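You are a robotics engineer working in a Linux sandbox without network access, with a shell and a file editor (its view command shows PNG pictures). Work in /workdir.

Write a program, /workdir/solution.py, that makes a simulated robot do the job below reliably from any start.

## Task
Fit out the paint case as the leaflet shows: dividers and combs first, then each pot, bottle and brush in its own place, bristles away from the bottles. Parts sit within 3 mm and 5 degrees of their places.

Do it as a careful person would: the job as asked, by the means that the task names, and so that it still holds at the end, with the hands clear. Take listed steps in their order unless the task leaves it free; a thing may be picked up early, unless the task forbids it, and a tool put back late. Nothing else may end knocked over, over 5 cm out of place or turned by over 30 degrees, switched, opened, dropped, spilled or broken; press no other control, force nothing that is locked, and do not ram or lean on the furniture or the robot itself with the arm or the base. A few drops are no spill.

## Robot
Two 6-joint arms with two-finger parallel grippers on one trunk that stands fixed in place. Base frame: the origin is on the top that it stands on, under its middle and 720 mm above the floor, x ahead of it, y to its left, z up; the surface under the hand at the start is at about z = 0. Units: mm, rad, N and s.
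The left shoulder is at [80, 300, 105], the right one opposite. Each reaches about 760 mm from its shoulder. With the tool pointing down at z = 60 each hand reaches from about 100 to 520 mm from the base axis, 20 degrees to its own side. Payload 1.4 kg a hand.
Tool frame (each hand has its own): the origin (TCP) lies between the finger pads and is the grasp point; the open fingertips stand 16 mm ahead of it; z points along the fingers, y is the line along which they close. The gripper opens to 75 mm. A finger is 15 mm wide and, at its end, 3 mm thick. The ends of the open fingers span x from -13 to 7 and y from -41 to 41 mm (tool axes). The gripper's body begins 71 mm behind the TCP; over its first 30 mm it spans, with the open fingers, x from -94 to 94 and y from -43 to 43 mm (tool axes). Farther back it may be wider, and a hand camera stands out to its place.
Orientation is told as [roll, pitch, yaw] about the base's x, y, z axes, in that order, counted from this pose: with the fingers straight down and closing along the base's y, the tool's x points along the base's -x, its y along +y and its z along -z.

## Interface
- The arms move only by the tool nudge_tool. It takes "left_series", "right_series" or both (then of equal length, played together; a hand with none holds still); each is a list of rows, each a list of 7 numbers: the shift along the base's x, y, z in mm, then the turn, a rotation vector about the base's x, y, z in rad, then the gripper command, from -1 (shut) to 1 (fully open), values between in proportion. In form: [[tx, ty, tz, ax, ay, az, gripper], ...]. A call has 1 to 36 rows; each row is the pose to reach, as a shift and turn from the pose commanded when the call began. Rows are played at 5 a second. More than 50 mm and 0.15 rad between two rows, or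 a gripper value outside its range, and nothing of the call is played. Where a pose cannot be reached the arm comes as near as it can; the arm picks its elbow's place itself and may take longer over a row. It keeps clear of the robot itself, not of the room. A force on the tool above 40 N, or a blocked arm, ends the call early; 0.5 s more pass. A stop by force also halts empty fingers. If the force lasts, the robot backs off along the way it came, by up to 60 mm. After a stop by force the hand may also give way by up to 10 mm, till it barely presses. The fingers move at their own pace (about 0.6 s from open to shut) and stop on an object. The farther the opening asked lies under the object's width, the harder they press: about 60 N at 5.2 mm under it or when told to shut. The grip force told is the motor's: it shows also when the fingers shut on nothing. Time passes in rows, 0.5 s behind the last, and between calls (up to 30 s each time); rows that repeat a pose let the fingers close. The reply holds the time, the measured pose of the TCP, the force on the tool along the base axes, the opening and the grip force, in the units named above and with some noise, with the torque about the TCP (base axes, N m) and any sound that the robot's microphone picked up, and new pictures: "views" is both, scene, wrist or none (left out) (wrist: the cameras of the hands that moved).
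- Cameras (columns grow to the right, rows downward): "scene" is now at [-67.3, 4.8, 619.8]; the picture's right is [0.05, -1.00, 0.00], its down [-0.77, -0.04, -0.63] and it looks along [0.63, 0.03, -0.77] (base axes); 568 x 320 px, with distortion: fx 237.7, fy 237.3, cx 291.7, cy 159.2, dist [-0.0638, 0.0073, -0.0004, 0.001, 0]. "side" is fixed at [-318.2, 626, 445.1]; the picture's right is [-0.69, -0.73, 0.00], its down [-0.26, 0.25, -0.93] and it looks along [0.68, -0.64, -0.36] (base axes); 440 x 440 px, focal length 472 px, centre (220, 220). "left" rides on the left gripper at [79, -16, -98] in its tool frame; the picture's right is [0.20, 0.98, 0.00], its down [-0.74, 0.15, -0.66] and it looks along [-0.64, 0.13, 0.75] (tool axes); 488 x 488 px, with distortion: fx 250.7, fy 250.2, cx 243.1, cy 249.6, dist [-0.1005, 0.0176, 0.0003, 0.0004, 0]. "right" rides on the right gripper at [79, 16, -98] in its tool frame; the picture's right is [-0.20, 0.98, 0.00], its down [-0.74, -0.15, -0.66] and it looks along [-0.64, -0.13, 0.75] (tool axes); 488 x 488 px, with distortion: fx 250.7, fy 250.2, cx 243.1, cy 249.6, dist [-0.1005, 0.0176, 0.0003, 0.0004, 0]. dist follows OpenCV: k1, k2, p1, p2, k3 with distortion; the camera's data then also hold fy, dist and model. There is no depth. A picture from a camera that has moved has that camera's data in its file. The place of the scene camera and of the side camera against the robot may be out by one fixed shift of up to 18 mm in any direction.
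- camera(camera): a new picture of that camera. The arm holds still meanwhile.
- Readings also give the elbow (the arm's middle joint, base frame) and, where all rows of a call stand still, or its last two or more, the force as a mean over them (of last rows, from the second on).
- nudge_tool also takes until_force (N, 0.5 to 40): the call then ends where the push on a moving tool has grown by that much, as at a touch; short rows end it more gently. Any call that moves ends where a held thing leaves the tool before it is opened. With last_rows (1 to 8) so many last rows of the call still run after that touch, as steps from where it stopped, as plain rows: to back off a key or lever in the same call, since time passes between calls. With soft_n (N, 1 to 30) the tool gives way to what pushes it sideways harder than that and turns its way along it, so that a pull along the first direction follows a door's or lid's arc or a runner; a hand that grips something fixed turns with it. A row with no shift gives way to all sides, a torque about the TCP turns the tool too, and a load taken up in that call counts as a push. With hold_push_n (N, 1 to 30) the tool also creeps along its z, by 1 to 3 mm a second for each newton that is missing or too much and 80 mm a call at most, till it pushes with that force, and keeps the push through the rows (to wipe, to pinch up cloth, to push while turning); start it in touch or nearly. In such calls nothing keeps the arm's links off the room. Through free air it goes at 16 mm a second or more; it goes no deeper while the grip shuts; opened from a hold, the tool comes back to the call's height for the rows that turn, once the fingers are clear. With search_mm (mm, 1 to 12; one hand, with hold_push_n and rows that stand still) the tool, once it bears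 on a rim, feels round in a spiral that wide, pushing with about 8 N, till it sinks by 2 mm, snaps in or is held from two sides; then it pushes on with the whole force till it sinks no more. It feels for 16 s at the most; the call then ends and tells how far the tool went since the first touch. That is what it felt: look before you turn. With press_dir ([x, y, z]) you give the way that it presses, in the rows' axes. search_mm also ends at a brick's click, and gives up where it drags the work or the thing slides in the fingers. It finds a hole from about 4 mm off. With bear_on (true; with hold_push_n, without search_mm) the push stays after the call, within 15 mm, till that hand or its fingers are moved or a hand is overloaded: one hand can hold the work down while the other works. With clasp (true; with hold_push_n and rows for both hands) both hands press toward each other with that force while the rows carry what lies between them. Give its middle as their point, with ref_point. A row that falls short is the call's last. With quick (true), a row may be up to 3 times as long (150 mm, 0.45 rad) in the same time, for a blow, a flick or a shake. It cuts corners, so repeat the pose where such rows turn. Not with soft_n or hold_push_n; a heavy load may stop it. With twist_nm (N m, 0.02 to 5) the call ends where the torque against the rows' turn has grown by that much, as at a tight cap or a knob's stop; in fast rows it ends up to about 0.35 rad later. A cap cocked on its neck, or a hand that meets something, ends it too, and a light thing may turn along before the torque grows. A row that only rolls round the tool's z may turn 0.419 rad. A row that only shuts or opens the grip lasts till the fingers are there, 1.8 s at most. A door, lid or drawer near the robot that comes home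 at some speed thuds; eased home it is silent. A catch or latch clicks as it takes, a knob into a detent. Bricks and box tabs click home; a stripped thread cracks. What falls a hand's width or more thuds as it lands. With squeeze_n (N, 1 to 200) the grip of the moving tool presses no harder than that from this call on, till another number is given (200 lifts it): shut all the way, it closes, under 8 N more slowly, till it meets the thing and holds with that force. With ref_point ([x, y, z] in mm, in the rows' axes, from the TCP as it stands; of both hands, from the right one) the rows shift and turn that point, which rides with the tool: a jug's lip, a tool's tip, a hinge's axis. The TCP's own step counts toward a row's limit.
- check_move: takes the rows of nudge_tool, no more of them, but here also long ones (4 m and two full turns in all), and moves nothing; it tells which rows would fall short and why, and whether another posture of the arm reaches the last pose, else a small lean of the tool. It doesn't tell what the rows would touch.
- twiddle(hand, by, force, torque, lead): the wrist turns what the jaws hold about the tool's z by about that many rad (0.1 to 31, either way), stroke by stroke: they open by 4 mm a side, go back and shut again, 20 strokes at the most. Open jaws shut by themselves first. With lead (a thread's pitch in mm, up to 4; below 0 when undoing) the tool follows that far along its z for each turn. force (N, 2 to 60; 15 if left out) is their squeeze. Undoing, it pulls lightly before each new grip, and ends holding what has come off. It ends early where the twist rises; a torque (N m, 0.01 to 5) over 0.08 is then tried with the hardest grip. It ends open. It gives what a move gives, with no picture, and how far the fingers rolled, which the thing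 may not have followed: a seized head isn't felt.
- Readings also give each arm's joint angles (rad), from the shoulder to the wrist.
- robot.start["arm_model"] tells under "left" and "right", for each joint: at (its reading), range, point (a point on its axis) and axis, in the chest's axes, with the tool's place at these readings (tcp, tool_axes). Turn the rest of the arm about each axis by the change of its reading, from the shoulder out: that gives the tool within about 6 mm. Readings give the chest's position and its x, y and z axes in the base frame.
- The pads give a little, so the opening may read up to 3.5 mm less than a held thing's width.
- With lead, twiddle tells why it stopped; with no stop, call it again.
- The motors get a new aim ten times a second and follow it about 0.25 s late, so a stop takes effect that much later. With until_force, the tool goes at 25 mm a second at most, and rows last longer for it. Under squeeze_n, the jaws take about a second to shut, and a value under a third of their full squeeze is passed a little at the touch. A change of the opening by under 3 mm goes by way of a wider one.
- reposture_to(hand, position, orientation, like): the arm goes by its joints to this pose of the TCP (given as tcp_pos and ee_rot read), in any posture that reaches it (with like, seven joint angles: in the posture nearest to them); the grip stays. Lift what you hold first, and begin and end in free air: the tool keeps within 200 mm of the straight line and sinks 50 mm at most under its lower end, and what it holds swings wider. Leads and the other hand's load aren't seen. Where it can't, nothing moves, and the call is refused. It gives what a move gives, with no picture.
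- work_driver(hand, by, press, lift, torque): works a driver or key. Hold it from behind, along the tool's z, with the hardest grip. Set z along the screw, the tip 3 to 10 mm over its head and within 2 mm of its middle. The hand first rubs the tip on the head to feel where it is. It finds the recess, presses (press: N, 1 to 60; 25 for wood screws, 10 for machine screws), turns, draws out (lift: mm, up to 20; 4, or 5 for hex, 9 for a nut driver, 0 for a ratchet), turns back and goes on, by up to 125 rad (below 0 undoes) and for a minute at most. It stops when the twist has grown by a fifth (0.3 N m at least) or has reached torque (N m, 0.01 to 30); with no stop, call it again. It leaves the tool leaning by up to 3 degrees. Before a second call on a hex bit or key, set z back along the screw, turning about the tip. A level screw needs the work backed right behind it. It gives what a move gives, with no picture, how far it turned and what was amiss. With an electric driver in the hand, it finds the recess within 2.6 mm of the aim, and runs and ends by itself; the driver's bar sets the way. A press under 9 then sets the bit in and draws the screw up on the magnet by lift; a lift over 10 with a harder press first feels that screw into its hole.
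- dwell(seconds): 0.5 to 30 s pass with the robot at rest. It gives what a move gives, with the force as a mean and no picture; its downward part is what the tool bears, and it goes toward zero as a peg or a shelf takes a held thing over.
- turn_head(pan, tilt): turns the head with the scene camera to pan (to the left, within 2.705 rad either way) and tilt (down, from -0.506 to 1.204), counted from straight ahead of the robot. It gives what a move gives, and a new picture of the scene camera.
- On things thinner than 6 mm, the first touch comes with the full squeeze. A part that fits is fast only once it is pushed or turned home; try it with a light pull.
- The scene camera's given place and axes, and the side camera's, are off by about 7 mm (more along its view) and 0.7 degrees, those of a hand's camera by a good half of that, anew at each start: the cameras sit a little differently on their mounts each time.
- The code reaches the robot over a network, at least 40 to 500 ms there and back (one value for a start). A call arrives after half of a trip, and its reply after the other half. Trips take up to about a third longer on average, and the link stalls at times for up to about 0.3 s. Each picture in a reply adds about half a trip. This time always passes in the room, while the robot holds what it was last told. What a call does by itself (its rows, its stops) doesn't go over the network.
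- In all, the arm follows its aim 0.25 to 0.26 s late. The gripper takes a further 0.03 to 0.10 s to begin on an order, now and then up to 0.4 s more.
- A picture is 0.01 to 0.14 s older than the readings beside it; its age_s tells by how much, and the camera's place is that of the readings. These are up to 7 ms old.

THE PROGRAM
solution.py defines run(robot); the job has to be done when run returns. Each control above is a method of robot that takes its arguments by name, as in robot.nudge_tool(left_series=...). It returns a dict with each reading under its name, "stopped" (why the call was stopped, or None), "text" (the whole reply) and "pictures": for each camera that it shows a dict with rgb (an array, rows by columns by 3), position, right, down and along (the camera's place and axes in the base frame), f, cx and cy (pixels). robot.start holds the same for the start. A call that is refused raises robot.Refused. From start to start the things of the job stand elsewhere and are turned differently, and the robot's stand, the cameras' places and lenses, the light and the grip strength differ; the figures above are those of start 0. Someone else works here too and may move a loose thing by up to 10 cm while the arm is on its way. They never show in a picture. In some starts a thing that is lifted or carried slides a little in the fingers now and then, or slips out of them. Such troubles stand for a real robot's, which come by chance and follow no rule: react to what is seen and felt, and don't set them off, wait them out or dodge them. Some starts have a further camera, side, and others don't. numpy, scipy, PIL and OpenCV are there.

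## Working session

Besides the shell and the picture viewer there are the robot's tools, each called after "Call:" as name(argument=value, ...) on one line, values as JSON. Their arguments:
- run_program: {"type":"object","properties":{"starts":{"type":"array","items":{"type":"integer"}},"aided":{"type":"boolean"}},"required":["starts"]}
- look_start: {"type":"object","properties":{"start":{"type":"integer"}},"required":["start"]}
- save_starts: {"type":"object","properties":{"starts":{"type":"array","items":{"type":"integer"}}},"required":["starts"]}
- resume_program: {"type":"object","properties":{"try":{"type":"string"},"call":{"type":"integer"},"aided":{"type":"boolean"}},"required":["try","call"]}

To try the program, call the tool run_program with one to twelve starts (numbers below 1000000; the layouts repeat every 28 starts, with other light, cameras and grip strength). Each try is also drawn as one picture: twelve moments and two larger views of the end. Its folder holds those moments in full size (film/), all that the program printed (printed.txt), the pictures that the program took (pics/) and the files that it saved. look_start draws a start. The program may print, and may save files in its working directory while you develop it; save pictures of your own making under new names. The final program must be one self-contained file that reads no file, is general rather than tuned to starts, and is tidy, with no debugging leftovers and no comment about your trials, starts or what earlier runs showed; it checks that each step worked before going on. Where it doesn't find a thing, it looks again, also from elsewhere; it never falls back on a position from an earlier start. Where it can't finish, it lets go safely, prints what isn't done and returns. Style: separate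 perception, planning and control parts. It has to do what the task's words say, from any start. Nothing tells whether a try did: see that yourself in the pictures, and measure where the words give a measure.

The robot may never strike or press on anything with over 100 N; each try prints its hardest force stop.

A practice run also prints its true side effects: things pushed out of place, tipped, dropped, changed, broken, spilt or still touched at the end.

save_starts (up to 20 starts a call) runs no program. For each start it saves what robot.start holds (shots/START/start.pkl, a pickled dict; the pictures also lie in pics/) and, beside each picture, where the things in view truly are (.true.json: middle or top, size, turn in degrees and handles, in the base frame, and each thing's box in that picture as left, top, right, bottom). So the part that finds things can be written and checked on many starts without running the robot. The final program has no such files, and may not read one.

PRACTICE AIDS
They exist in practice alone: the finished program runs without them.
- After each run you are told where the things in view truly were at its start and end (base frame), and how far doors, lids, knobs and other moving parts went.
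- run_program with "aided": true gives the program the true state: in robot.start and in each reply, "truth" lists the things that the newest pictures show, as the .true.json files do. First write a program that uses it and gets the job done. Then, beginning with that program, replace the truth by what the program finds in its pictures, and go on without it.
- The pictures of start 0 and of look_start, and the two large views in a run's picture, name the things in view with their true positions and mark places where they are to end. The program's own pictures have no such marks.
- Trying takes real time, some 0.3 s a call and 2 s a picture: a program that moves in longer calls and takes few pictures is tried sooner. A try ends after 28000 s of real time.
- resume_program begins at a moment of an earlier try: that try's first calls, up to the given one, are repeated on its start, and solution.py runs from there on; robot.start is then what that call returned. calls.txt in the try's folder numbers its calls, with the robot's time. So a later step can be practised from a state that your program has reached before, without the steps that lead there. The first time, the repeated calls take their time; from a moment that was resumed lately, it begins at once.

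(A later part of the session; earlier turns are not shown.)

```bash
cd /workdir; sed -n 112,220p src/60*; cat src/70*
```

```text
    Near its ends the way may be as narrow as they are. Where there is no other, a narrower way will do.
    """
    arm, ends = room.arm, (room.arm.q, goal)
    at_ends = np.array([room.at(q) for q in ends])
    end_points = np.array([forward(q, arm.hand)[:3, 3] for q in ends])

    @functools.cache
    def shortfall(q):
        near_ends = at_ends + 0.15 * norm(end_points - forward(np.array(q), arm.hand)[:3, 3])
        return min(25, near_ends.min() - 2) - room.at(np.array(q))

    @functools.cache
    def leg(a, b):
        steps = steps_between(np.array(a), np.array(b), arm.hand, 20, 0.08)
        return [tuple(q) for q in (*steps[::-4], *steps)]

    sets = [np.array([*ends, *others]) for others in stopovers(arm, *ends)]
    for postures, slack in ((sets[0], 0), (sets[1], 0), (sets[2], 0), (sets[2], 6), (sets[3], 12)):
        postures = postures[[shortfall(tuple(q)) <= slack for q in postures]]
        way = shortest_way(postures, lambda a, b: all(shortfall(q) <= slack for q in leg(a, b)))
        if way is not None:
            return list(way[1:])
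    return None


# =============================================================================
# Planning: viewpoints, grips and stances
# =============================================================================

LEANS = (0.15, 0.0, 0.3, 0.45, 0.6, 0.75, 0.9, -0.2, -0.4)
LOOK_BACK = 60.0
HOVER = 30.0
LIFT = 25.0
RELAY_COST = 3.0
HANDS_APART = 12.0
# A part goes from source to target: its place, a spot on the way (relay), or a pose in the air where the other hand
# takes it in the grip onward.
Transfer = collections.namedtuple("Transfer", "cost arm grip source target relay onward", defaults=[None])
NO_TRANSFER = Transfer(np.inf, None, None, None, None, False)


def strain(q):
    """How awkward a posture is; infinite where it is out of reach."""
    margin = joint_margin(q)
    if margin < 0.06:
        return np.inf
    spare = (UPPER_ARM + FOREARM) * (1 - np.cos((q[2] - ELBOW_BEND) / 2))  # how much farther the arm could stretch
    if spare < 6:
        return np.inf
    return (10 * max(0.0, 0.3 - margin) ** 2 + (max(0.0, 40 - spare) / 25) ** 2
            + 0.1 * abs(q[5]) + 0.2 * abs(q[4] - np.pi / 2) + 2 * max(0.0, q[0] - 1.2))


def backed_off(tool, distance):
    return tool @ frame(-distance * Z)


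def in_field(camera, points):
    local = apply(inverse(camera), points)
    return (np.abs(local[:, :2]) < 0.9 * local[:, 2:]).all(1)


def viewpoints(world, arm, points, count, distance):
    """Differing postures, well clear of everything, in which the hand's camera sees the points from about so far."""
    room, mount = Room(world, arm, FULL_OPENING), arm.calibration.mount
    base, middle = arm.base * (1, 1, 0), points.mean(0)
    azimuth, span = np.arctan2(*(middle - base)[1::-1]), norm(middle - base)
    gripper, found = gripper_shape(FULL_OPENING), []
    for _ in range(900):
        radius = np.clip(span + RANDOM.uniform(-170, 30), 230, 520)
        position = base + radius * circle(1, azimuth + RANDOM.normal() * 0.2)[0] + RANDOM.uniform(125, 230) * Z
        tool = hand_pose(position, np.arctan2(*(middle - position)[1::-1]) + RANDOM.normal() * 0.5,
                         RANDOM.uniform(-0.1, 0.7), RANDOM.normal() * 0.2)
        q = arm.calibration.joints(tool)
        if joint_margin(q) > 0.12:
            seen = in_field(tool @ mount, points) & ~gripper.hides(mount[:3, 3], apply(inverse(tool), points), 3.0)
            found.append((seen.mean() * min(1.0, distance / norm(points - (tool @ mount)[:3, 3]).mean()), q))
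    chosen = []
    while found and len(chosen) < count:
        merits = [merit * min([0.7] + [norm(q - other) for other in chosen]) for merit, q in found]
        q = found.pop(int(np.argmax(merits)))[1]
        if room.at(q) > 30:
            chosen.append(q)
    return chosen


def grips_of(part):
    """The ways to grip a part: their costs, and the tool's pose in the part's frame."""
    return [(cost + 2 * (lean - LEANS[0]) ** 2, hand_pose(point, yaw, lean))
            for point, cost in part.grips.items() for yaw in (0, np.pi)[:2 - part.round] for lean in LEANS]


def righting_grips():
    """Ways to grip a fallen pot or bottle, from any side."""
    return [(0.02 * abs(z - 36), backed_off(hand_pose((0, 0, z), 0, lean), 7))
            for z in (16, 26, 36, 44) for lean in np.linspace(-2.4, 2.4, 33)]


def passing_grips(part):
    """Ways to grip a fallen flat part near an end, by its edges or from below, that leave its top to the other hand."""
    grips, middle = [], part.shape.middle
    for attitude, x, yaw, lean in itertools.product(ROLLED[1:], (-1, 1), (0, np.pi), LEANS):
        half = abs(attitude[2, :3] @ part.shape.size) / 2
        tips = (x * min(part.shape.size[0] / 2 - 6, 67.5), 0, max(0.7 - half + 7 * abs(np.sin(lean)), half - 11))
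        grips.append((2 * lean ** 2, frame(middle) @ inverse(attitude) @ backed_off(hand_pose(tips, yaw, lean), 15.5)))
    return grips




# =============================================================================
# Control: one arm
# =============================================================================

class Trouble(Exception):
    """A step didn't work out."""


class Impasse(Trouble):
    """A step didn't work out, and is unlikely to as things stand."""


def camera_pose(picture):
    u, _, v = np.linalg.svd(np.array([picture["right"], picture["down"], picture["along"]]).T)
    return frame(picture["position"], u @ v)


SHAKE = np.array([12, 28, 24, 20, 20, 16]) / 1000
FADING = (1, -0.85, 0.7, -0.55, 0.4, -0.2, 0)


class Arm:
    """Moves by joint angles. Its joints are soft springs with friction.

    A fading shake frees them from the friction, and an aim beyond a contact gives a known force.
    """

    known = sure = True  # as the holder of a part

    def __init__(self, robot, hand):
        self.robot, self.hand, self.other = robot, hand, None
        self.calibration, self.base = Calibration(hand), apply(MIRROR[hand], ARM_BASE)
        self.read(robot.start)
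        self.aim, self.opening = self.q, FULL_OPENING
        self.sag = np.zeros(6)  # aim less reading, in free air and without friction
        self.snags = []  # postures in which something went wrong

    def read(self, reply):
        turn = Rotation.from_euler("xyz", reply[f"{self.hand}_ee_rot"]).as_matrix() @ POINTING_DOWN
        self.q = joint_angles(frame(reply[f"{self.hand}_tcp_pos"], turn), self.hand)
        if self.q is None:
            self.q = np.delete(reply[f"{self.hand}_joint angles"], 2)
        self.width = reply[f"{self.hand}_width"]

    @property
    def pose(self):
        return self.calibration.tool(self.q)

    def solids(self, q, opening):
        return arm_solids(self.hand, q, self.calibration.tool(q), opening)

    def joints(self, tool):
        q = self.calibration.joints(tool)
        if joint_margin(q) < 0.01:
            raise Trouble(f"the {self.hand} arm can't reach")
        return q

    def series(self, aims):
        """The rows that lead through aims, as an argument of the robot's calls."""
        here, grip = forward(self.aim, self.hand), 2 * self.opening / FULL_OPENING - 1
        return {f"{self.hand}_series": [[*difference(here, forward(q, self.hand)).tolist(), grip] for q in aims]}

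    def play(self, aims):
        while len(aims):
            here = forward(self.aim, self.hand)
            turns = [norm(difference(here, forward(q, self.hand))[3:]) for q in aims[:36]]
            count = min(len(turns), 1 + np.argmax(np.r_[turns, np.inf] > 1.2))
            try:
                reply = self.robot.nudge_tool(**self.series(aims[:count]))
            except self.robot.Refused as refusal:
                raise Trouble(f"a move of the {self.hand} arm was refused: {refusal}") from refusal
            self.read(reply)
            self.aim, aims = aims[count - 1], aims[count:]
            if reply["stopped"] or "out of reach" in reply["text"]:
                self.aim = self.q + self.sag
                raise Trouble(f"the {self.hand} arm was stopped: {reply['stopped'] or 'out of reach'}")

    def admits(self, start, end):
        """Asks the robot whether the arm could go from one posture to another and shake there, clear of the body."""
        lead_in = np.linspace(self.q, start, 10)
        aims = np.vstack([lead_in, np.linspace(start, end, 6), end + np.outer((1.5, -1.5), self.swing(end))]) + self.sag
        short = re.search(r"fall short: row ([\d, ]+)", self.robot.check_move(**self.series(aims))["text"])
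        return not short or int(short[1].split(",")[-1]) <= len(lead_in)

    def swing(self, aim):
        """A shake of all the joints that moves the fingertips as little as can be."""
        swings = grid(*[(-1, 1)] * 6) * SHAKE
        return swings[np.argmin(norm(swings @ jacobian(aim, self.hand, 25 * Z)[:3].T))]

    def travel(self, route):
        """Goes through postures in free air."""
        corners = [self.aim, *(q + self.sag for q in route)]
        aims = [q for a, b in zip(corners, corners[1:]) for q in steps_between(a, b, self.hand, 44, 0.135)]
        aims = np.array([self.aim, *aims, aims[-1], aims[-1]])
        self.play([*(aims[:-2] + 2 * aims[1:-1] + aims[2:]) / 4])
        for _ in range(3):
            if np.abs(route[-1] - self.q).max() < 0.06:
                return
            self.play([self.aim] * 2)
        self.aim = self.q + self.sag
        raise Trouble(f"the {self.hand} arm fell short")

    def line(self, tools, pace):
        """Aims that lead straight through poses, by pace mm a row."""
        corners = [forward(q, self.hand) for q in (self.aim, *(self.joints(tool) + self.sag for tool in tools))]
        aims = []
        for start, end in zip(corners, corners[1:]):
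            motion = difference(start, end)
            count = int(max(norm(motion[:3]), 80 * norm(motion[3:])) / pace) + 1
            aims += [joint_angles(between(start, end, (k + 1) / count), self.hand) for k in range(count)]
        if any(q is None for q in aims):
            raise Trouble(f"the {self.hand} arm can't reach")
        return np.array(aims)

    def glide(self, *tools, pace=10.0, shake=False):
        """Goes straight through poses, with each aim ahead of its joint by the friction."""
        aims = self.line(tools, pace)
        leads = JOINT_PLAY * np.clip(np.diff(aims, axis=0, prepend=[self.aim]) / 0.003, -1, 1)
        ending = aims[-1] + np.outer(FADING, self.swing(aims[-1])) if shake else aims[-1:] + leads[-1]
        self.play([*(aims + leads), *ending])

    def settle(self, *tools, within=(2, 2, 4), tries=3):
        """Brings the tool to a pose in free air, by way of others, and shakes it till it is within (x, y, z) of it."""
        for count in range(tries):
            self.glide(*tools, shake=True)
            tools, miss = tools[-1:], difference(tools[-1], self.pose)
            if norm(miss * (1, 1, 0.5, 50, 50, 50)) > 10:
                raise Trouble(f"something is in the {self.hand} hand's way")
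            self.sag = self.sag + (self.aim - self.q - self.sag) / (count + 1.5)
            if norm(miss[:3] / within) < 1:
                break

    def work(self, *tools, pace=4.0, strength=0.7):
        """Goes straight through poses while shaking gently, so that a part in touch slides and doesn't jam."""
        aims = self.line(tools, pace)
        aims = np.vstack([aims, np.tile(aims[-1], (len(FADING) - 1, 1))])
        shares = np.r_[(-1.0) ** np.arange(len(aims) - len(FADING), 0, -1), FADING]
        self.play(aims + strength * np.outer(shares, self.swing(aims[-1])))

    def lower(self, tool, most=8):
        """Goes down to a pose, and beyond it till something bears the load."""
        for depth in range(2, most + 1, 3):
            self.work(raised(tool, -depth))
            if self.pose[2, 3] - tool[2, 3] > 1.3 - depth:
                break

    def back_off(self, distance):
        """Draws the hand back along its fingers, or else up, as far as the arm can."""
        for goal in (backed_off(self.pose, distance), raised(self.pose, distance), raised(self.pose, distance / 2)):
            if joint_margin(self.calibration.joints(goal)) > 0.02:
                self.glide(goal, pace=12)
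                return

    def open_to(self, opening):
        self.opening = opening
        self.play([self.aim] * 2)

    def picture(self):
        """A picture from the hand, once the links have stopped swaying."""
        self.read(self.robot.dwell(seconds=0.5))
        return self.robot.camera(camera=self.hand)["pictures"][self.hand]

    def look(self):
        picture = self.picture()
        return View(picture, self.pose @ self.calibration.mount, [(gripper_shape(self.width), self.pose)])
```

```bash
cd /workdir; sed -n 1,290p src/80*
```

```text
# =============================================================================
# The job
# =============================================================================

ATTEMPTS = 7
GOOD, TOLERABLE = 1.5, 2.2  # mm from the place; a degree of tilt counts as 0.7 mm


def nearest(poses, pose):
    return min(poses, key=lambda other: norm(difference(other, pose) * (1, 1, 1, 100, 100, 100)))


def parked(arm):
    return norm(arm.q - PARKED) < 0.2


def misfit(error):
    return max(norm(error[:3]), 0.7 * np.degrees(norm(error[3:])))


class Job:
    def __init__(self, robot):
        self.robot, self.world = robot, World()
        self.arms = [Arm(robot, hand) for hand in HANDS]
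        self.arms[0].other, self.arms[1].other = self.arms[::-1]

    # ---- getting about

    def load_of(self, arm):
        return next(iter(self.world.contents(arm)), None)

    def move(self, arm, q, alone=True):
        """Takes an arm to a posture by a clear way. As a rule it is out over the table alone."""
        other, load = arm.other, self.load_of(arm)
        if alone:
            self.park(other)
        route = plan_route(Room(self.world, arm, arm.opening, load, load and load.seat, other=(other.q, other.width)), q)
        if route is None:
            raise Trouble(f"there is no clear way for the {arm.hand} arm")
        arm.travel(route)

    def park(self, arm):
        if parked(arm):
            return
        if self.world.case.known:
            self.move(arm, PARKED, alone=False)
        else:
            arm.travel([np.r_[q, TUCKED[1:]] for q in (arm.q[0], -1.6)] + [PARKED])

    def withdraw(self, arm):
        """Takes a hand, with what it still holds, up and out of the work."""
        load = self.load_of(arm)
        if load and arm.width < load.span(load.grip) - 3.6:
            self.note_drop(load)
        elif load:
            height = RIM + 15 - apply(load.pose, load.bulk)[:, 2].min()
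            if height > 0:
                arm.work(raised(arm.pose, height), pace=6)
        if not self.load_of(arm) and (arm.pose[2, 3] < 110 or not (parked(arm) or parked(arm.other))):
            arm.open_to(max(arm.opening, 20))
            arm.back_off(LOOK_BACK)

    def note_drop(self, part):
        """A part that has left the fingers is likeliest in its place, where it came from, or under the hand."""
        print(f"The {part.name} slipped out of the fingers.")
        below, part.dropped = levelled(part.pose, part.rest), True
        for holder, seat in ((self.world.case, part.place), part.origin, (None, below)):
            part.holder, part.seat, part.sure = holder, seat, False
            if norm(difference(part.pose, below)[:2]) < 25:
                break

    # ---- getting to know the table and the arms

    def survey(self):
        """Looks for the missing things with the head's camera, with the arms out of its sight."""
        for arm in self.arms:
            self.park(arm)
        for pan, tilt in ((0, 1.0), (0.5, 0.95), (-0.5, 0.95)):
            if self.world.missing():
                picture = self.robot.turn_head(pan=pan, tilt=tilt)["pictures"]["scene"]
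                view = View(picture, camera_pose(picture))
                robot = [solid for arm in self.arms for solid in arm.solids(arm.q, arm.width)]
                self.world.survey(view.covered([(TRUNK, SAME), *robot]))

    def views_of(self, points, count, distance=220):
        """Views of some points from well above, from the free hand that is best placed."""
        arms = [arm for arm in self.arms if not self.load_of(arm)]
        arm = min(arms, key=lambda arm: abs(norm(points.mean(0) - arm.base) - 300) + 20 * min(1, -arm.q[0]))
        for q in viewpoints(self.world, arm, points, count, distance):
            arm.opening = FULL_OPENING
            self.move(arm, q)
            yield arm.look()

    def sweep(self, first=(300, 0)):
        """Looks for the missing things with the hands' cameras, patch by patch, outward from a point."""
        world = self.world
        right, left = world.area[1]
        for patch in sorted(grid((150, 400), np.arange(right + 120, left, 190)), key=lambda patch: norm(patch - first)):
            points = grid(*(np.linspace(*about(middle, 200), 4) for middle in patch), [10])
            for view in self.views_of(points, 1) if world.missing() else ():
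                for thing in (thing for thing in world.missing() if thing is not world.leaflet):
                    sighting = world.seek(self.amid(view, thing), thing, world.area)
                    if striking(sighting):
                        note("swept", thing.name, sighting.pose[:3, 3], sighting.edges, sighting.score)
                        world.stand_up(thing, sighting.pose)

    def calibrate(self, arm, doubt):
        world, case = self.world, self.world.case
        for _ in range(3):
            shots, sightings = [], []
            for q in viewpoints(world, arm, apply(case.pose, CASE.edge_points[::20]), 6, 230):
                self.move(arm, q)
                shots.append((arm.picture(), arm.q))
            arm.calibration.mount = mount = fit_mount([picture for picture, _ in shots], FULL_OPENING, arm.hand)
            for picture, q in shots:
                tool = arm.calibration.tool(q)
                view = View(picture, tool @ mount, [(gripper_shape(FULL_OPENING), tool)])
                sighting = locate(view, CASE, case.pose, (20, 20, 15, 0.05, 0.05, 0.05))
                if sighting.edges > 0.7:
                    sightings.append((q, inverse(view.pose) @ sighting.pose))
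            while len(sightings) >= 4:
                pose, misfits = arm.calibration.learn(sightings, case.pose, doubt)
                note("calibrated", arm.hand, len(sightings), misfits, arm.calibration.offsets * 57, difference(case.pose, pose)[[0, 1, 5]])
                if misfits.max() < 5:
                    world.correct(pose)
                    case.sure = True
                    return
                del sightings[misfits.argmax()]
            self.park(arm)
            arm.calibration, doubt = Calibration(arm.hand), (15, 15, 0.02)
            case.seat = None
            self.survey()
            if not case.known:
                break
        raise Trouble(f"the {arm.hand} hand's camera doesn't find the case")

    def prepare(self):
        """Finds the case, learns the arms' errors on it, and sees all other things from close by."""
        world = self.world
        for search in (self.survey, self.survey, self.sweep):
            if not world.case.known:
                search()
        if not world.case.known:
            raise Trouble("the case is nowhere to be seen")
        if not world.leaflet.known:
            world.leaflet.put(planar(*world.case.pose[:2, 3]) @ planar(115, -30))
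        first, second = self.arms if world.case.pose[1, 3] > 0 else self.arms[::-1]
        self.calibrate(second, (15, 15, 0.02))
        self.calibrate(first, (2, 2, 0.005))
        checkpoint("calibrated")
        others = [thing for thing in world.standing() if thing not in (world.case, world.leaflet)]
        for thing in sorted(others, key=lambda thing: norm(thing.pose[:3, 3] - first.base) if thing.known else np.inf):
            try:
                self.find(thing)
            except Trouble as trouble:
                print(f"For now, {trouble}.")

    # ---- looking

    def amid(self, view, thing):
        """A view in which all that is sure may hide the thing."""
        return view.behind([(other.shape, other.pose) for other in self.world.settled(thing)])

    def sight(self, view, thing, widely=False):
        """Finds a thing that rests on the table, with what it holds, in a view from a hand."""
        world, view = self.world, self.amid(view, thing)
        sighting = right_way_round(view, thing, locate(view, world.assembly(thing), *at_rest(thing, thing.pose)))
        if convincing(sighting) and not thing.sure and not world.possible(thing, sighting.pose):
            sighting = NOTHING
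        if widely or not convincing(sighting):
            sighting = best_of([sighting, world.seek(view, thing, [about(middle, 300) for middle in thing.pose[:2, 3]])])
        found = convincing(sighting) and (thing.sure or not thing.dropped or sighting.edges > 0.75)
        note("sight", thing.name, found, sighting.edges, sighting.score, sighting.shown, found and sighting.pose[:3, 2:].T.ravel()) if thing.dropped else 0
        if found:
            thing.put(nearest(turned(thing, [sighting.pose]), thing.pose))
        return found

    def locate_held(self, view, part, pose, doubt):
        """The sighting of a part in its holder."""
        return locate(view.behind([(self.world.assembly(part.holder, part), part.holder.pose)]), part.shape, pose, doubt)

    def sight_held_by(self, view, part):
        """Finds a part in its holder, whose pose the view has just shown."""
        for doubt in (IN_PLACE if part.holder is self.world.case else IN_SLOT, NEAR_PLACE):
            sighting = self.locate_held(view, part, part.pose, doubt)
            if convincing(sighting):
                part.put(sighting.pose, part.holder)
                return True
        return False

    def sight_in_hand(self, view, part):
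        """Finds the part between the fingers, where it may have slid. The colours behind it would mislead."""
        axes = [0, 2, 1, 3, 5, 4] if part.by_edges(part.grip) else range(6)
        loosely, tightly = np.take(IN_HAND, axes), np.take(AS_GRIPPED, axes)
        sighting = locate(view, part.shape, part.pose, loosely, tint=0)
        if sighting.pose is not None and misfit(difference(part.pose, sighting.pose)) > 2.8:
            again = [locate(view, part.shape, pose, doubt, tint=0)
                     for pose, doubt in ((part.pose, tightly), (part.pose, loosely), (sighting.pose, loosely))]
            sighting = max([sighting, *again], key=lambda sighting: sighting.edges)
        if sighting.edges > 0.6:
            part.put(sighting.pose, part.holder)
        return sighting.edges > 0.6

    def look_over(self, thing):
        """Looks from well above for a thing near where it should be."""
        world = self.world
        corners = np.vstack(world.assembly(thing).corner_sets)
        around = apply(thing.pose, corners[thinned(len(corners), 40)])
        for view in self.views_of(around + 100 * thing.dropped * circle(len(around)), 3):
            held = thing.holder and self.sight(view, thing.holder) and self.sight_held_by(view, thing)
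            if held or self.sight(view, thing, widely=True):
                if thing is world.brush_rack:
                    world.sort_brushes(view)
                thing.sure = True
                return True
        return False

    def find(self, thing):
        """Makes sure of a thing: looks for it near where it should be, and then all over the table."""
        before, thing.sure = (thing.holder, thing.seat), False
        if thing.known and self.look_over(thing):
            return
        sweep = functools.partial(self.sweep, thing.pose[:2, 3]) if thing.known else self.sweep
        for search in (self.survey, self.survey, sweep):
            self.world.forget(thing)
            search()
            if thing.known and self.look_over(thing):
                return
        thing.holder, thing.seat = before
        self.world.decoys.clear()
        raise Impasse(f"the {thing.name} is nowhere to be seen")

    # ---- picking up and setting down

    def face(self, part):
        """Brings a hand before the part and sees it from there. Gives the plan for its move."""
        world = self.world
        for _ in range(8):
            for thing in (part.holder, part):
                if thing and not thing.sure:
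                    self.find(thing)
            base = part.holder or part
            plan = MovePlanner(world, self.arms, part).best()
            note("plan", part.name, plan.arm and plan.arm.hand, plan.cost, plan.relay, plan.arm and difference(SAME, plan.grip @ frame(rotation=POINTING_DOWN)))
            if plan.arm is None:
                base.sure = False
                raise Impasse(f"the {part.name} is out of reach")
            arm = plan.arm
            arm.opening = part.span(plan.grip) + part.gap
            self.move(arm, arm.joints(backed_off(plan.source @ plan.grip, LOOK_BACK)))
            view = arm.look()
            if not self.sight(view, base):
                base.sure = False
            elif part.holder and not self.sight_held_by(view, part):
                part.sure = False
            else:
                source = nearest(turned(part, [part.pose]), plan.source)
                if norm(difference(source, plan.source) * (1, 1, 1, 50, 50, 50)) < 14:
                    if arm.admits(arm.q, arm.joints(source @ plan.grip)):
                        return plan._replace(source=source)
                    note("not admitted", arm.q)
                    arm.snags.append(arm.q)
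        raise Trouble(f"the {part.name} can't be made out")

    def take(self, arm, part, pose, grip):
        """Shuts the fingers on a part that has this pose. They draw it to their middle."""
        opening, span = arm.opening, part.span(grip)
        note("at grip", difference(pose @ grip, arm.pose) * DEG)
        arm.open_to(0)
        note("width", arm.width, difference(pose @ grip, arm.pose) * DEG)
        if not -3.6 < arm.width - span < 2:
            arm.open_to(min(opening + max(0, arm.width - span), FULL_OPENING))
            raise Trouble(f"the {part.name} wasn't gripped")
        seat = inverse(arm.pose) @ pose
        part.holder, part.grip = arm, grip
        part.seat = frame(seat[:3, 3] - (apply(seat, grip[:3, 3]) @ Y) * Y, grip[:3, :3].T)

    def pick(self, part):
        plan = self.face(part)
        arm, tool = plan.arm, plan.source @ plan.grip
        tips = apply(tool, np.vstack(gripper_shape(arm.opening).corner_sets))
        above_foot = tips[:, 2].min() - apply(part.pose, part.bulk)[:, 2].min()
        if above_foot < 7 and not part.holder:
            arm.settle(backed_off(tool, 45), raised(tool, 7))
            arm.lower(tool, most=8 if above_foot < 2.5 else 2)
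        else:
            arm.settle(backed_off(tool, 45), tool)
        part.origin = part.holder, part.seat
```

```bash
cd /workdir; sed -n 291,540p src/80*; cat src/90*; cat dev/drops.py dev/e5.py | head -80; cat dev/hooks.py 2>/dev/null | head -60; cat dev/build.sh
```

```text
        self.take(arm, part, plan.source, plan.grip)
        if not plan.relay:
            part.place = nearest(turned(part, [part.place]), inverse(self.world.case.pose) @ plan.target)
        arm.glide(raised(arm.pose, LIFT))
        return plan

    def hand_over(self, part, pose, grip):
        """Holds a part out in a pose, and has the other hand take it."""
        giver, taker, opening = part.holder, part.holder.other, part.span(part.grip) + part.gap
        self.move(giver, giver.joints(pose @ inverse(part.seat)))
        self.sight_in_hand(giver.look(), part)
        taker.opening = part.width + part.gap
        for aside in (0, 30, -30):
            self.move(taker, taker.joints(part.pose @ grip @ frame((0, aside, -LOOK_BACK))), alone=False)
            sighting = locate(taker.look().behind(giver.solids(giver.q, giver.width)), part.shape, part.pose, IN_OTHER_HAND, 0)
            note("other hand", sighting.edges, sighting.score)
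            if sighting.edges > 0.65:
                break
        else:
            raise Trouble(f"the {taker.hand} hand's camera doesn't find the {part.name}")
        tool = sighting.pose @ grip
        taker.settle(backed_off(tool, 45), tool)
        self.take(taker, part, sighting.pose, grip)
        giver.open_to(opening)
        giver.back_off(LOOK_BACK)
        self.reconsider(part)

    def let_go(self, part, pose, holder):
        arm = part.holder
        arm.open_to(part.span(part.grip) + 0.75 * part.gap)
        part.put(pose, holder)
        arm.back_off(LOOK_BACK)

    def set_down(self, part, pose):
        """Brings a held part to rest on the table."""
        if pose is None:
            raise Trouble(f"there is no room to set the {part.name} down")
        arm = part.holder
        self.move(arm, arm.joints(raised(pose @ inverse(part.seat), LIFT)))
        self.sight_in_hand(arm.look(), part)
        tool = pose @ inverse(part.seat)
        arm.settle(raised(tool, 8), within=(4, 4, 4))
        arm.lower(tool, most=17)
        self.let_go(part, frame((*part.pose[:2, 3], pose[2, 3]), pose[:3, :3]), None)

    # ---- fitting

    def holding(self, part, pose):
        """The tool's pose that gives the held part a pose in the case."""
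        return self.world.case.pose @ pose @ inverse(part.seat)

    def line_up(self, part):
        """Holds the part over its place, and sees both in one picture."""
        arm, case, height = part.holder, self.world.case, 0
        for _ in range(4):
            hover = raised(over(part, part.place), height)
            expected = self.holding(part, hover)
            self.move(arm, arm.joints(expected))
            view = arm.look()
            in_hand, case.sure = self.sight_in_hand(view, part), self.sight(view, case)
            if not (in_hand and case.sure):
                height = 30 - height
            elif norm(difference(expected, self.holding(part, hover))[:3]) < 10:
                return
        raise Trouble(f"the {part.name} can't be lined up with its place")

    def follow(self, part):
        """Sees whether a long part has turned in the fingers, as it does without force where an end is blocked."""
        view, seat = part.holder.look().behind([(CASE, self.world.case.pose)]), part.seat
        if self.sight_in_hand(view, part) and norm(rotvec(part.seat @ inverse(seat))) < 0.02:
            part.seat = seat

    def insert(self, part):
        arm, case = part.holder, self.world.case
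        first, *steps = way_in(part, part.place, side_of(arm, case.pose @ part.place))
        start, aside = first.poses[0], planar(*part.trim)
        arm.settle(*(self.holding(part, aside @ pose) for pose in (raised(start, 10), start)), within=(1.3, 1.3, 3), tries=4)
        note("  over", apply(inverse(case.pose) @ part.pose, first.mark) - apply(start, first.mark))
        for step in steps:
            goal = step.poses[-1]
            for shift in (SAME, *step.shifts):
                poses = step.poses if shift is SAME else (start, *step.poses)
                arm.work(*(self.holding(part, shift @ aside @ pose) for pose in poses))
                if part.kind == "long":
                    self.follow(part)
                miss = apply(inverse(case.pose) @ part.pose, step.mark) - apply(goal, step.mark)
                note("  step", [s is step for s in steps].index(True), miss, "slack", step.slack, difference(case.pose @ goal, part.pose)[3:] * 57)
                if miss[2] < step.slack:
                    start, aside = goal, between(SAME, shift, 0.6) @ aside
                    break
            else:
                raise Trouble(f"the {part.name} doesn't go in")
        home = self.holding(part, planar(*part.trim) @ part.place if part.loose else aside @ part.place)
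        if part.loose:
            arm.settle(raised(home, 1.2), within=(0.9, 1.1, 3) if part.round else (4, 0.7, 3.5), tries=7)
        else:
            arm.lower(home)
        height = arm.pose[2, 3] - home[2, 3]
        note("  home", height, difference(case.pose @ part.place, part.pose) * DEG)
        if height > 6:
            raise Trouble(f"the {part.name} sticks")

    # ---- checking

    def measure(self, view, part):
        """The motion from a part's place to where a view of the case shows it, or None."""
        case = self.world.case
        if not self.sight_held_by(view, part):
            return None
        middle = frame(part.shape.middle)
        error = difference(part.place @ middle, part.seat @ middle)
        if part.loose and abs(error[2]) < 4 and misfit(error) < 7:
            seated = self.locate_held(view, part, case.pose @ part.place, SEATED)
            if seated.edges > 0.5:
                error = difference(part.place @ middle, inverse(case.pose) @ seated.pose @ middle)
        note("  measured", part.name, error * DEG)
        return error

    def view_from_aside(self, arm):
        """A view from a hand that has just let go, from beside where it stands."""
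        room, aside = Room(self.world, arm, arm.opening), np.sign(CAMERA_MOUNT[arm.hand][1, 3])
        for shift in (45 * aside, -75 * aside):
            q = arm.calibration.joints(arm.pose @ frame((0, shift, -10)))
            if strain(q) < np.inf and room.at(q) > 12:
                self.move(arm, q)
                break
        return arm.look()

    def inspect(self, part, views=()):
        """Sees whether a part sits in its place. While that is in doubt, more views are taken."""
        case, errors = self.world.case, []
        part.fitted = False
        for view in itertools.chain(views, self.views_of(apply(case.pose @ part.place, part.bulk), 3, 170)):
            error = self.measure(view, part) if self.sight(view, case) else None
            if error is not None:
                errors.append(error)
                if misfit(np.median(errors, 0)) < GOOD or len(errors) == 3:
                    break
        if not errors:
            part.sure = False
            raise Trouble(f"the {part.name} doesn't show in its place")
        error = np.median(errors, 0)
        note("inspected", part.name, error * DEG)
        if misfit(error) > TOLERABLE:
            if part.loose and misfit(error) < 6:
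                part.trim = np.clip(part.trim - 0.4 * error[:2] * (part.round, 1), -3, 3)
            raise Trouble(f"the {part.name} isn't in its place")
        part.seat, part.fitted = part.place, True

    def review(self):
        """Looks over the whole case, and once more at each part that may have been disturbed."""
        case = self.world.case
        errors = {part: [] for part in self.world.parts if part.fitted and part.loose}
        for view in self.views_of(apply(case.pose, CASE.edge_points[::20]), 2, 200):
            for part in errors if self.sight(view, case) else ():
                error, part.seat = self.measure(view, part), part.place
                errors[part] += [] if error is None else [error]
        return [part for part, seen in errors.items() if not seen or misfit(np.mean(seen, 0)) > TOLERABLE]

    # ---- the order of work

    def reconsider(self, part):
        """Chooses anew how to stand at the place of a held part; where no stance will do, sets the part down."""
        arm = part.holder
        target = MovePlanner(self.world, [arm], part).fitting(arm, part.grip)[1]
        if target is None:
            self.set_down(part, plan_setting_down(self.world, part))
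        else:
            part.place = inverse(self.world.case.pose) @ target

    def attempt(self, part):
        """One try at fitting a part, from wherever it is."""
        world = self.world
        if not world.case.sure:
            self.find(world.case)
        if part.holder is world.case and part.fitted:
            return self.inspect(part)
        if part.holder in self.arms:
            self.reconsider(part)
        for _ in range(5):
            if part.holder not in self.arms:
                places = world.free_places(part)
                part.place = nearest(places, part.place) if part.holder is world.case else places[0]
                plan = self.pick(part)
                if plan.onward is not None:
                    self.hand_over(part, plan.target, plan.onward)
                elif plan.relay:
                    self.set_down(part, plan.target)
        arm = part.holder
        if arm not in self.arms:
            raise Trouble(f"the {part.name} can't be brought within reach of its place")
        self.line_up(part)
        checkpoint("lined up " + part.name)
        self.insert(part)
        self.let_go(part, world.case.pose @ part.place, world.case)
        self.inspect(part, [self.view_from_aside(arm)])

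    def recover(self, regrip):
        """Clears up after a failed try: the hands come out of the work, and may set down what they hold."""
        for arm in self.arms:
            self.withdraw(arm)
        for part in self.world.parts:
            if part.holder in self.arms and regrip:
                self.set_down(part, plan_setting_down(self.world, part))

    def fit(self, part):
        """Fits a part, in several tries if need be. Some of the later ones begin with a new grip."""
        troubles = []
        while len(troubles) < ATTEMPTS and sum(isinstance(trouble, Impasse) for trouble in troubles) < 2:
            try:
                if troubles:
                    self.recover(regrip=len(troubles) in (2, 4, 6))
                self.attempt(part)
                break
            except Trouble as trouble:
                troubles.append(trouble)
                print(f"Try {len(troubles)}: {trouble}.")
                note("TROUBLE", part.name, trouble)
                for arm in self.arms if part.holder is not self.world.case else ():
                    arm.snags.append(arm.q)
        else:
            part.fitted = False
            self.recover(regrip=True)
        for arm in self.arms:
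            arm.snags.clear()
        checkpoint("done " + part.name)

    def work(self):
        """Goes through the leaflet's steps. A step is only begun when the one before is complete."""
        for kinds in (["long"], ["short", "comb"], ["pot", "bottle", "brush"]):
            parts = [part for part in self.world.parts if part.kind in kinds]
            for part in parts * 3:
                if not part.fitted:
                    self.fit(part)
            if not all(part.fitted for part in parts):
                return
        for part in self.review():
            self.fit(part)

    def finish(self):
        """Sets down what is still held, takes the hands clear, and tells how things stand."""
        for step in (lambda: self.recover(regrip=True), *(lambda arm=arm: self.park(arm) for arm in self.arms)):
            try:
                step()
            except Trouble as trouble:
                print(f"At the end, {trouble}.")
        undone = [part.name for part in self.world.parts if not part.fitted]
        print(f"Not done: {', '.join(undone)}." if undone else "The paint case is fitted out.")


def run(robot):
    job = Job(robot)
    try:
        job.prepare()
        job.work()
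    except (Trouble, robot.Refused) as trouble:
        print(f"Giving up: {trouble}.")
    job.finish()
# injected drops: the fingers open on the way
DROPS = []; DICE = [None]
_travel = Arm.travel
def travel(self, route):
    job = JOB[0]; load = job.load_of(self)
    if not (load and load.name in DROPS): return _travel(self, route)
    DROPS.remove(load.name)
    corners = [self.aim, *(q + self.sag for q in route)]
    aims = [q for a, b in zip(corners, corners[1:]) for q in steps_between(a, b, self.hand, 44, 0.135)]
    aims = np.array([self.aim, *aims, aims[-1], aims[-1]]); aims = (aims[:-2] + 2 * aims[1:-1] + aims[2:]) / 4
    k = int(DICE[0].integers(1, len(aims))); k0 = max(0, k - 4)
    self.play(list(aims[:k0])); rest = aims[k0:k + 2]
    s = self.series(rest); rows = s[self.hand + '_series']
    for row in rows[k - k0:]: row[6] = min(1, 2 * (load.span(load.grip) + 16) / 75 - 1)
    self.read(self.robot.nudge_tool(**s)); self.aim = rest[-1]
    self.opening = load.span(load.grip) + 16; self.play([self.aim] * 2); self.open_to(0)
    note('DROPPED', load.name, 'row', k, 'of', len(aims), self.pose[:3, 3])
    raise Trouble('injected slip')
Arm.travel = travel
def drop_run(robot, plan):
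    job = begin(robot); DICE[0] = np.random.default_rng(int(abs(sum(robot.start['left_tcp_pos'])) * 1000 + robot.start['pictures']['scene']['rgb'].sum()))
    try:
        job.prepare(); checkpoint('prepared')
        for name, chance in plan(DICE[0]):
            part = next(p for p in job.world.parts if p.name == name)
            if DICE[0].random() < chance: DROPS.append(name)
            try: job.fit(part)
            except Trouble as t: note('ESCAPED', t)
            note('RESULT', name, part.fitted)
            if name == 'long divider' and not part.fitted: break
    except Exception: traceback.print_exc()
    dump(); job.finish(); dump(); print('calls', CALLS[0], 'wall %.0f' % (time.time() - T0))
# injected drops: the fingers open on the way
DROPS = []; DICE = [None]
_travel = Arm.travel
def travel(self, route):
    job = JOB[0]; load = job.load_of(self)
    if not (load and load.name in DROPS): return _travel(self, route)
    DROPS.remove(load.name)
    corners = [self.aim, *(q + self.sag for q in route)]
    aims = [q for a, b in zip(corners, corners[1:]) for q in steps_between(a, b, self.hand, 44, 0.135)]
    aims = np.array([self.aim, *aims, aims[-1], aims[-1]]); aims = (aims[:-2] + 2 * aims[1:-1] + aims[2:]) / 4
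    k = int(DICE[0].integers(1, len(aims))); k0 = max(0, k - 4)
    self.play(list(aims[:k0])); rest = aims[k0:k + 2]
    s = self.series(rest); rows = s[self.hand + '_series']
    for row in rows[k - k0:]: row[6] = min(1, 2 * (load.span(load.grip) + 16) / 75 - 1)
    self.read(self.robot.nudge_tool(**s)); self.aim = rest[-1]
    self.opening = load.span(load.grip) + 16; self.play([self.aim] * 2); self.open_to(0)
    note('DROPPED', load.name, 'row', k, 'of', len(aims), self.pose[:3, 3])
    raise Trouble('injected slip')
Arm.travel = travel
def drop_run(robot, plan):
    job = begin(robot); DICE[0] = np.random.default_rng(int(abs(sum(robot.start['left_tcp_pos'])) * 1000 + robot.start['pictures']['scene']['rgb'].sum()))
    try:
        job.prepare(); checkpoint('prepared')
        for name, chance in plan(DICE[0]):
            part = next(p for p in job.world.parts if p.name == name)
            if DICE[0].random() < chance: DROPS.append(name)
            try: job.fit(part)
            except Trouble as t: note('ESCAPED', t)
            note('RESULT', name, part.fitted)
            if name == 'long divider' and not part.fitted: break
    except Exception: traceback.print_exc()
    dump(); job.finish(); dump(); print('calls', CALLS[0], 'wall %.0f' % (time.time() - T0))
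def run(robot):
    drop_run(robot, lambda dice: [('long divider', .5), ('short divider 1', 1), ('short divider 2', 1), ('comb 1', 1), ('blue brush', 0)][:4])


# ---------------------------------------------------------------- development hooks
import pickle, time, traceback, os
np.set_printoptions(precision=2, suppress=True, linewidth=220)
LOGF = open('log.txt', 'w') if not globals().get('OFFLINE') else None
CALLS = [0]; REPLIES = []; T0 = time.time(); JOB = [None]
DEG = np.array([1, 1, 1, 57.3, 57.3, 57.3])
def note(*a):
    print(CALLS[0], *['%.2f' % x if isinstance(x, float) else x for x in a], file=LOGF, flush=True)
class Spy:
    def __init__(s, robot): s._r = robot; s.start = robot.start; s.Refused = robot.Refused; s._keep('start', {}, robot.start)
    def _keep(s, name, kw, r):
        r = dict(r); r['pictures'] = {k: {a: b for a, b in p.items() if a != 'rgb'} for k, p in r.get('pictures', {}).items()}
        REPLIES.append((CALLS[0], name, kw, r))
    def __getattr__(s, name):
        def call(**kw):
            t = time.time(); r = getattr(s._r, name)(**kw); CALLS[0] += 1; r['wall'] = time.time() - t; s._keep(name, kw, r)
            if r.get('stopped') or 'out of reach' in r['text'] or 'sound' in r['text'].lower(): note('!!', name, r.get('stopped'), [l for l in r['text'].split('\n') if 'reach' in l or 'sound' in l.lower()])
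            return r
        return call
def state_of(job):
    ident = lambda h: None if h is None else getattr(h, 'name', None) or h.hand
    plain = lambda o, skip: {k: v for k, v in vars(o).items() if k not in skip}
    return dict(call=CALLS[0], area=job.world.area, nextdoor=[P for _, P in job.world.bounds[2:]], things={t.name: (ident(t.holder), plain(t, ('holder', 'origin', 'shape', 'symmetries', 'bulk', 'places', 'grips', 'mouth', 'width', 'kind', 'round', 'rest', 'turns', 'opening', 'gap', 'flat', 'attitudes'))) for t in job.world.things},
                arms={a.hand: (plain(a, ('robot', 'other', 'calibration')), dict(vars(a.calibration))) for a in job.arms})
def checkpoint(tag=''):
    pickle.dump(state_of(JOB[0]), open('state_%d.pkl' % CALLS[0], 'wb')); note('checkpoint', tag, 'wall %.0f' % (time.time() - T0))
    if tag.startswith('done') or tag == 'prepared': dump()
def restore(job, st):
    if isinstance(st, str): st = pickle.load(open(st, 'rb'))
    by = {t.name: t for t in job.world.things} | {a.hand: a for a in job.arms}
    for n, (h, v) in st['things'].items():
        if n in by: vars(by[n]).update(v); by[n].holder = by.get(h)
    for h, (v, c) in st['arms'].items(): vars(by[h]).update(v); vars(by[h].calibration).update(c)
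    for p in job.world.parts:
        if p.place is None: p.place = p.places[0]
    CALLS[0] = st['call']
    job.world.area = st.get('area', AREA); job.world.bounds = job.world.bounds[:2] + [(NEXT_DOOR, P) for P in st.get('nextdoor', ())]
    for p in job.world.parts:
        if p.holder in job.arms: p.origin = None, SAME
LOOKS = []
_look = Arm.look
def look(self, *a, **k):
    v = _look(self, *a, **k); LOOKS.append(pickle.loads(pickle.dumps((CALLS[0], self.hand, state_of(JOB[0]))))); return v
Arm.look = look
FITS = []
_locate = locate
def locate(view, shape, pose, doubt, tint=1.0):
    t = time.process_time(); s = _locate(view, shape, pose, doubt, tint)
    if view.size[0] == view.size[1]:
        names = [t.name for t in JOB[0].world.things if t.shape is (shape.members[0][0] if isinstance(shape, Group) else shape)]
        note('  locate', names[:1], 'none' if s.pose is None else 'e%.2f c%.2f s%.2f sh%.2f' % (s.edges, s.colour, s.score, s.shown),
             '' if s.pose is None else difference(np.eye(4), inverse(pose) @ s.pose) * DEG, '%.1fs' % (time.process_time() - t))
    if s.pose is not None: FITS.append((CALLS[0], s.score, view.project(apply(s.pose, visible_edges(view, shape, s.pose)[0])).astype(np.float32)))
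    return s
def dump():
    pickle.dump(dict(replies=REPLIES, looks=LOOKS, fits=FITS), open('log.pkl', 'wb'))
def begin(robot, state=None):
    job = JOB[0] = Job(Spy(robot))
#!/bin/bash
# dev/build.sh [experiment file]; without one: the final program
cd /workdir
if [ -z "$1" ]; then cat src/*.py | grep -vE '^\s*(note|checkpoint)\(' > solution.py; else cat src/*.py dev/hooks.py "$1" > solution.py; fi
python -c "compile(open('/workdir/solution.py').read(),'s','exec')" && wc -l solution.py
```

```bash
cd /workdir; ls runs | tail -8; ls runs/034* ; for d in runs/034*; do echo == $d; grep -vE "locate|  step|  over|  measured|at grip|width" $d/log.txt | cut -c1-200 | sed -n 1,75p | grep -v found; done 2>&1 | head -120
```

```text
031_start38
031_start39
032_start32
033_start32
034_start12
034_start13
034_start14
034_start15
runs/034_start12:
calls.txt
film
film.png
log.pkl
log.txt
pics
printed.txt
solution.py
state_108.pkl
state_251.pkl
state_267.pkl
state_48.pkl
state_825.pkl
state_853.pkl
state_867.pkl
state_886.pkl
state_948.pkl

runs/034_start13:
calls.txt
film
film.png
log.pkl
log.txt
pics
printed.txt
solution.py
state_108.pkl
state_133.pkl
state_50.pkl

runs/034_start14:
calls.txt
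film
film.png
log.pkl
log.txt
pics
printed.txt
solution.py
state_108.pkl
state_1210.pkl
state_142.pkl
state_159.pkl
state_437.pkl
state_52.pkl
state_556.pkl
state_571.pkl
state_580.pkl
state_611.pkl

runs/034_start15:
calls.txt
film
film.png
log.pkl
log.txt
pics
printed.txt
solution.py
state_111.pkl
state_152.pkl
state_53.pkl
== runs/034_start12
24 calibrated left 6 [0.64 0.37 0.68 0.57 0.73 0.31] [-0.18 -0.06 -0.08 -3.71 -0.    1.47] [-7.9   1.45 -0.01]
48 calibrated right 6 [0.5  0.76 0.84 1.32 1.48 0.52] [-0.59  0.17  0.3   0.99 -2.    1.45] [0.31 0.46 0.  ]
48 checkpoint calibrated wall 197
104 brushes (2, 0, 3, 1) [0.67 0.5  0.92 0.73 1.35 0.66 0.62 0.72 0.73 0.58 0.62 1.2  0.68 1.31 0.69 0.73] [np.float64(1.0), np.float64(1.0), np.float64(1.0), np.float64(1.0)]
108 checkpoint prepared wall 436
108 plan long divider left 0.64 False [67.5   0.   28.    0.47 -0.    3.11]
120 TROUBLE long divider the left arm fell short
124 TROUBLE long divider the left arm fell short
139 TROUBLE long divider something is in the left hand's way
145 TROUBLE long divider the left arm fell short
180 plan long divider right 0.31 False [22.5   0.   28.    0.47 -0.    3.11]
186 TROUBLE long divider the left arm fell short
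208 plan long divider right 0.31 False [22.5   0.   28.    0.47 -0.    3.11]
225 TROUBLE long divider the right arm can't reach
240 plan long divider right 0.79 False [-22.5   0.   28.    0.   -0.6   0. ]
251 checkpoint lined up long divider wall 727
262   home 0.73 [ 1.09 -1.65  0.73  0.01 -0.19 -0.29]
267 inspected long divider [ 0.17 -0.82  0.67 -0.41 -1.11 -0.35]
267 checkpoint done long divider wall 775
267 RESULT long divider True
267 plan short divider 1 left 1.56 False [ 3.   0.  29.   0.  -0.3  0. ]
284 DROPPED short divider 1 row 1 of 9 [493.32 294.71 107.1 ]
284 TROUBLE short divider 1 injected slip
289 sight short divider 1 True 0.94 1.59 0.58 [ -0.01   0.01   1.   496.08 371.22   0.55]
312 plan short divider 1 left 3.99 True [ 3.    0.   29.    0.   -0.15  0.  ]
315 sight short divider 1 True 0.90 1.59 0.72 [ -0.01  -0.01   1.   492.12 373.1    3.94]
340 plan short divider 1 left 0.83 False [ 3.   0.  29.   0.  -0.3  0. ]
343 sight short divider 1 True 0.82 2.03 0.99 [  0.01  -0.     1.   203.73  95.28   0.96]
390 plan short divider 1 left 1.23 True [ 3.    0.   29.    0.    0.    3.14]
393 sight short divider 1 True 0.79 2.02 0.96 [  0.01  -0.01   1.   202.67  95.74   0.8 ]
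405 plan short divider 1 left 0.83 False [ 3.   0.  29.   0.  -0.3  0. ]
408 sight short divider 1 True 0.80 2.01 1.00 [  0.01  -0.     1.   203.65  95.11   0.61]
461 plan short divider 1 left 1.21 True [ 3.    0.   29.    0.    0.    3.14]
464 sight short divider 1 True 0.85 2.00 0.99 [ -0.08  -0.02   1.   205.33  95.57   0.93]
521 plan short divider 1 left 1.33 True [ 3.    0.   29.    0.    0.    3.14]
524 sight short divider 1 True 0.80 2.07 0.97 [ -0.04   0.04  -1.   185.96  52.01  30.01]
552 plan short divider 1 left 7.08 True [-24.42   0.    -4.19  -3.13   0.    -0.31]
555 sight short divider 1 True 0.94 1.74 0.58 [ -0.     0.     1.   186.51  52.2    0.35]
604 plan short divider 1 left 1.43 True [ 3.    0.   29.    0.    0.    3.14]
607 sight short divider 1 True 0.78 2.04 0.97 [ -0.04   0.04  -1.   186.    51.98  29.81]
636 plan short divider 1 left 7.11 True [-24.42   0.    -4.19  -3.13   0.    -0.31]
639 sight short divider 1 True 0.95 1.76 0.58 [ -0.    -0.01  -1.   186.29  52.02  30.36]
669 plan short divider 1 left 6.99 True [-29.82   0.    -4.33  -3.13  -0.     0.24]
674 sight short divider 1 True 0.99 1.92 0.68 [  0.01  -0.     1.   186.1   52.02   0.44]
715 plan short divider 1 left 1.59 True [ 3.  0. 29.  0.  0.  0.]
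720 sight short divider 1 True 0.87 2.08 1.00 [  0.    -0.     1.   187.09  52.37   0.46]
747 plan short divider 1 left 1.31 False [ 3.   0.  29.   0.  -0.3  0. ]
750 sight short divider 1 True 0.83 2.03 1.00 [  0.    -0.     1.   151.26  85.5    1.45]
798 plan short divider 1 left 1.16 True [ 3.    0.   29.    0.    0.    3.14]
801 sight short divider 1 True 0.83 2.05 0.95 [  0.01  -0.     1.   151.3   86.29   0.89]
815 plan short divider 1 left 1.33 False [ 3.   0.  29.   0.  -0.3  0. ]
818 sight short divider 1 True 0.83 2.03 0.99 [  0.     0.     1.   151.26  85.28   1.24]
825 checkpoint lined up short divider 1 wall 1436
833   home 2.38 [-2.4  -2.08  2.4  -0.28  0.16 -0.19]
839 TROUBLE short divider 1 the left arm fell short
841 plan short divider 1 left 0.83 False [ 3.   0.  29.   0.  -0.3  0. ]
853 checkpoint lined up short divider 1 wall 1498
862   home 0.74 [-2.06 -1.3   0.76 -0.39  0.16 -0.06]
867 inspected short divider 1 [-0.72  0.13  0.56  0.35 -0.25  0.03]
867 checkpoint done short divider 1 wall 1544
== runs/034_start13
26 calibrated right 4 [0.53 0.63 1.04 0.9 ] [ 0.02  0.24 -0.34 -5.47 -0.34  2.03] [ 0.92  1.23 -0.  ]
50 calibrated left 6 [0.57 0.4  0.43 0.47 0.55 0.66] [ 0.15 -0.24  0.02  2.3   2.09 -0.6 ] [-0.23 -0.67  0.  ]
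50 checkpoint calibrated wall 218
64 brushes (2, 0, 3, 1) [0.82 0.55 1.05 0.61 1.39 0.64 0.71 0.64 0.75 0.73 0.75 1.47 0.72 1.29 0.71 0.68] [np.float64(1.0), np.float64(1.0), np.float64(1.0), np.float64(1.0)]
108 checkpoint prepared wall 432
108 plan long divider left 0.53 False [-67.5    0.    28.     0.24  -0.     3.13]
124 DROPPED long divider row 8 of 9 [414.02 152.77 104.43]
124 TROUBLE long divider injected slip
130 plan long divider None inf False None
130 TROUBLE long divider the long divider is out of reach
133 plan long divider None inf False None
133 TROUBLE long divider the long divider is out of reach
133 checkpoint done long divider wall 507
133 RESULT long divider False
== runs/034_start14
26 calibrated right 6 [0.49 1.46 1.31 2.32 1.16 3.3 ] [ 0.36  0.27  0.64  4.19  1.92 -2.48] [13.45 -1.88 -0.02]
52 calibrated left 6 [0.38 0.38 0.89 0.71 0.87 1.32] [-0.33  0.12 -0.05 -2.65 -0.11  0.48] [-0.06 -0.58 -0.  ]
52 checkpoint calibrated wall 213
56 brushes (2, 0, 3, 1) [0.66 0.58 1.03 0.73 1.51 0.58 0.7  0.75 0.66 0.65 0.68 1.41 0.73 1.4  0.7  0.73] [np.float64(1.0), np.float64(1.0), np.float64(1.0), np.float64(1.0)]
108 checkpoint prepared wall 413
108 plan long divider right 0.52 False [67.5   0.   28.    0.24 -0.    3.13]
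120 DROPPED long divider row 8 of 11 [411.33 -32.9  112.54]
120 TROUBLE long divider injected slip
124 plan long divider left 1.44 False [-22.5   0.   28.    0.   -0.6   0. ]
132 TROUBLE long divider the left arm can't reach
132 plan long divider left 2.19 False [-22.5    0.    28.     1.15  -0.     2.92]
142 checkpoint lined up long divider wall 501
154   home 0.40 [ 0.7   0.74  0.39 -0.02 -0.2   0.1 ]
159 inspected long divider [ 0.06 -0.26  0.07 -0.03 -0.5  -0.02]
159 checkpoint done long divider wall 546
159 RESULT long divider True
159 plan short divider 1 left 1.53 False [ 3.    0.   29.    0.   -0.15  0.  ]
170 DROPPED short divider 1 row 3 of 11 [468.44 304.92 107.77]
170 TROUBLE short divider 1 injected slip
175 sight short divider 1 True 0.89 2.11 1.00 [ -0.4   -0.92   0.   558.87 340.51   6.01]
175 plan short divider 1 left 7.93 True [ 36.25 -14.95  15.    -0.58   1.88  -1.88]
178 sight short divider 1 True 0.96 2.25 1.00 [ -0.41  -0.91  -0.01 566.9  344.05   1.52]
191 other hand 0.88 0.96
241 plan short divider 1 right 1.32 True [ 3.    0.   29.    0.7  -0.    3.06]
244 sight short divider 1 True 0.88 1.99 0.97 [  -0.      0.      1.    429.05 -191.95   -0.88]
289 plan short divider 1 right 1.32 True [ 3.    0.   29.    0.7  -0.    3.06]
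292 sight short divider 1 True 0.81 2.00 0.99 [ -0.01  -0.01   1.   160.9  -46.95   3.17]
344 plan short divider 1 right 2.51 True [ 3.    0.   29.    0.   -0.45  0.  ]
347 sight short divider 1 True 0.83 2.00 0.98 [ -0.01  -0.01   1.   159.72 -45.87   2.81]
405 plan short divider 1 left 3.63 True [ 3.   0.  29.   0.   0.2  0. ]
412 sight short divider 1 True 1.00 2.23 1.00 [  0.02  -0.06   1.   162.83 179.61  -0.04]
426 plan short divider 1 left 2.26 False [ 3.    0.   29.    0.   -0.15  0.  ]
429 sight short divider 1 True 0.82 2.05 0.99 [  0.01  -0.01   1.   471.48 322.14  -0.29]
437 checkpoint lined up short divider 1 wall 998
449 TROUBLE short divider 1 the short divider 1 doesn't go in
464 plan short divider 1 left 1.77 False [ 3.    0.   29.    0.   -0.45  0.  ]
467 sight short divider 1 True 0.91 2.16 1.00 [  0.    -0.01   1.   398.47 235.78  -0.98]
491 plan short divider 1 left 2.27 True [ 3.    0.   29.    0.24 -0.    3.13]
494 sight short divider 1 True 0.89 2.13 1.00 [  0.    -0.01   1.   398.44 237.03  -1.3 ]
494 plan short divider 1 left 1.77 False [ 3.    0.   29.    0.   -0.45  0.  ]
497 sight short divider 1 True 0.91 2.16 0.99 [  0.    -0.01   1.   398.62 235.58  -1.11]
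515 plan short divider 1 left 2.41 True [ 3.    0.   29.    0.24 -0.    3.13]
518 sight short divider 1 True 0.85 2.09 1.00 [  0.    -0.     1.   398.19 236.84  -1.15]
```

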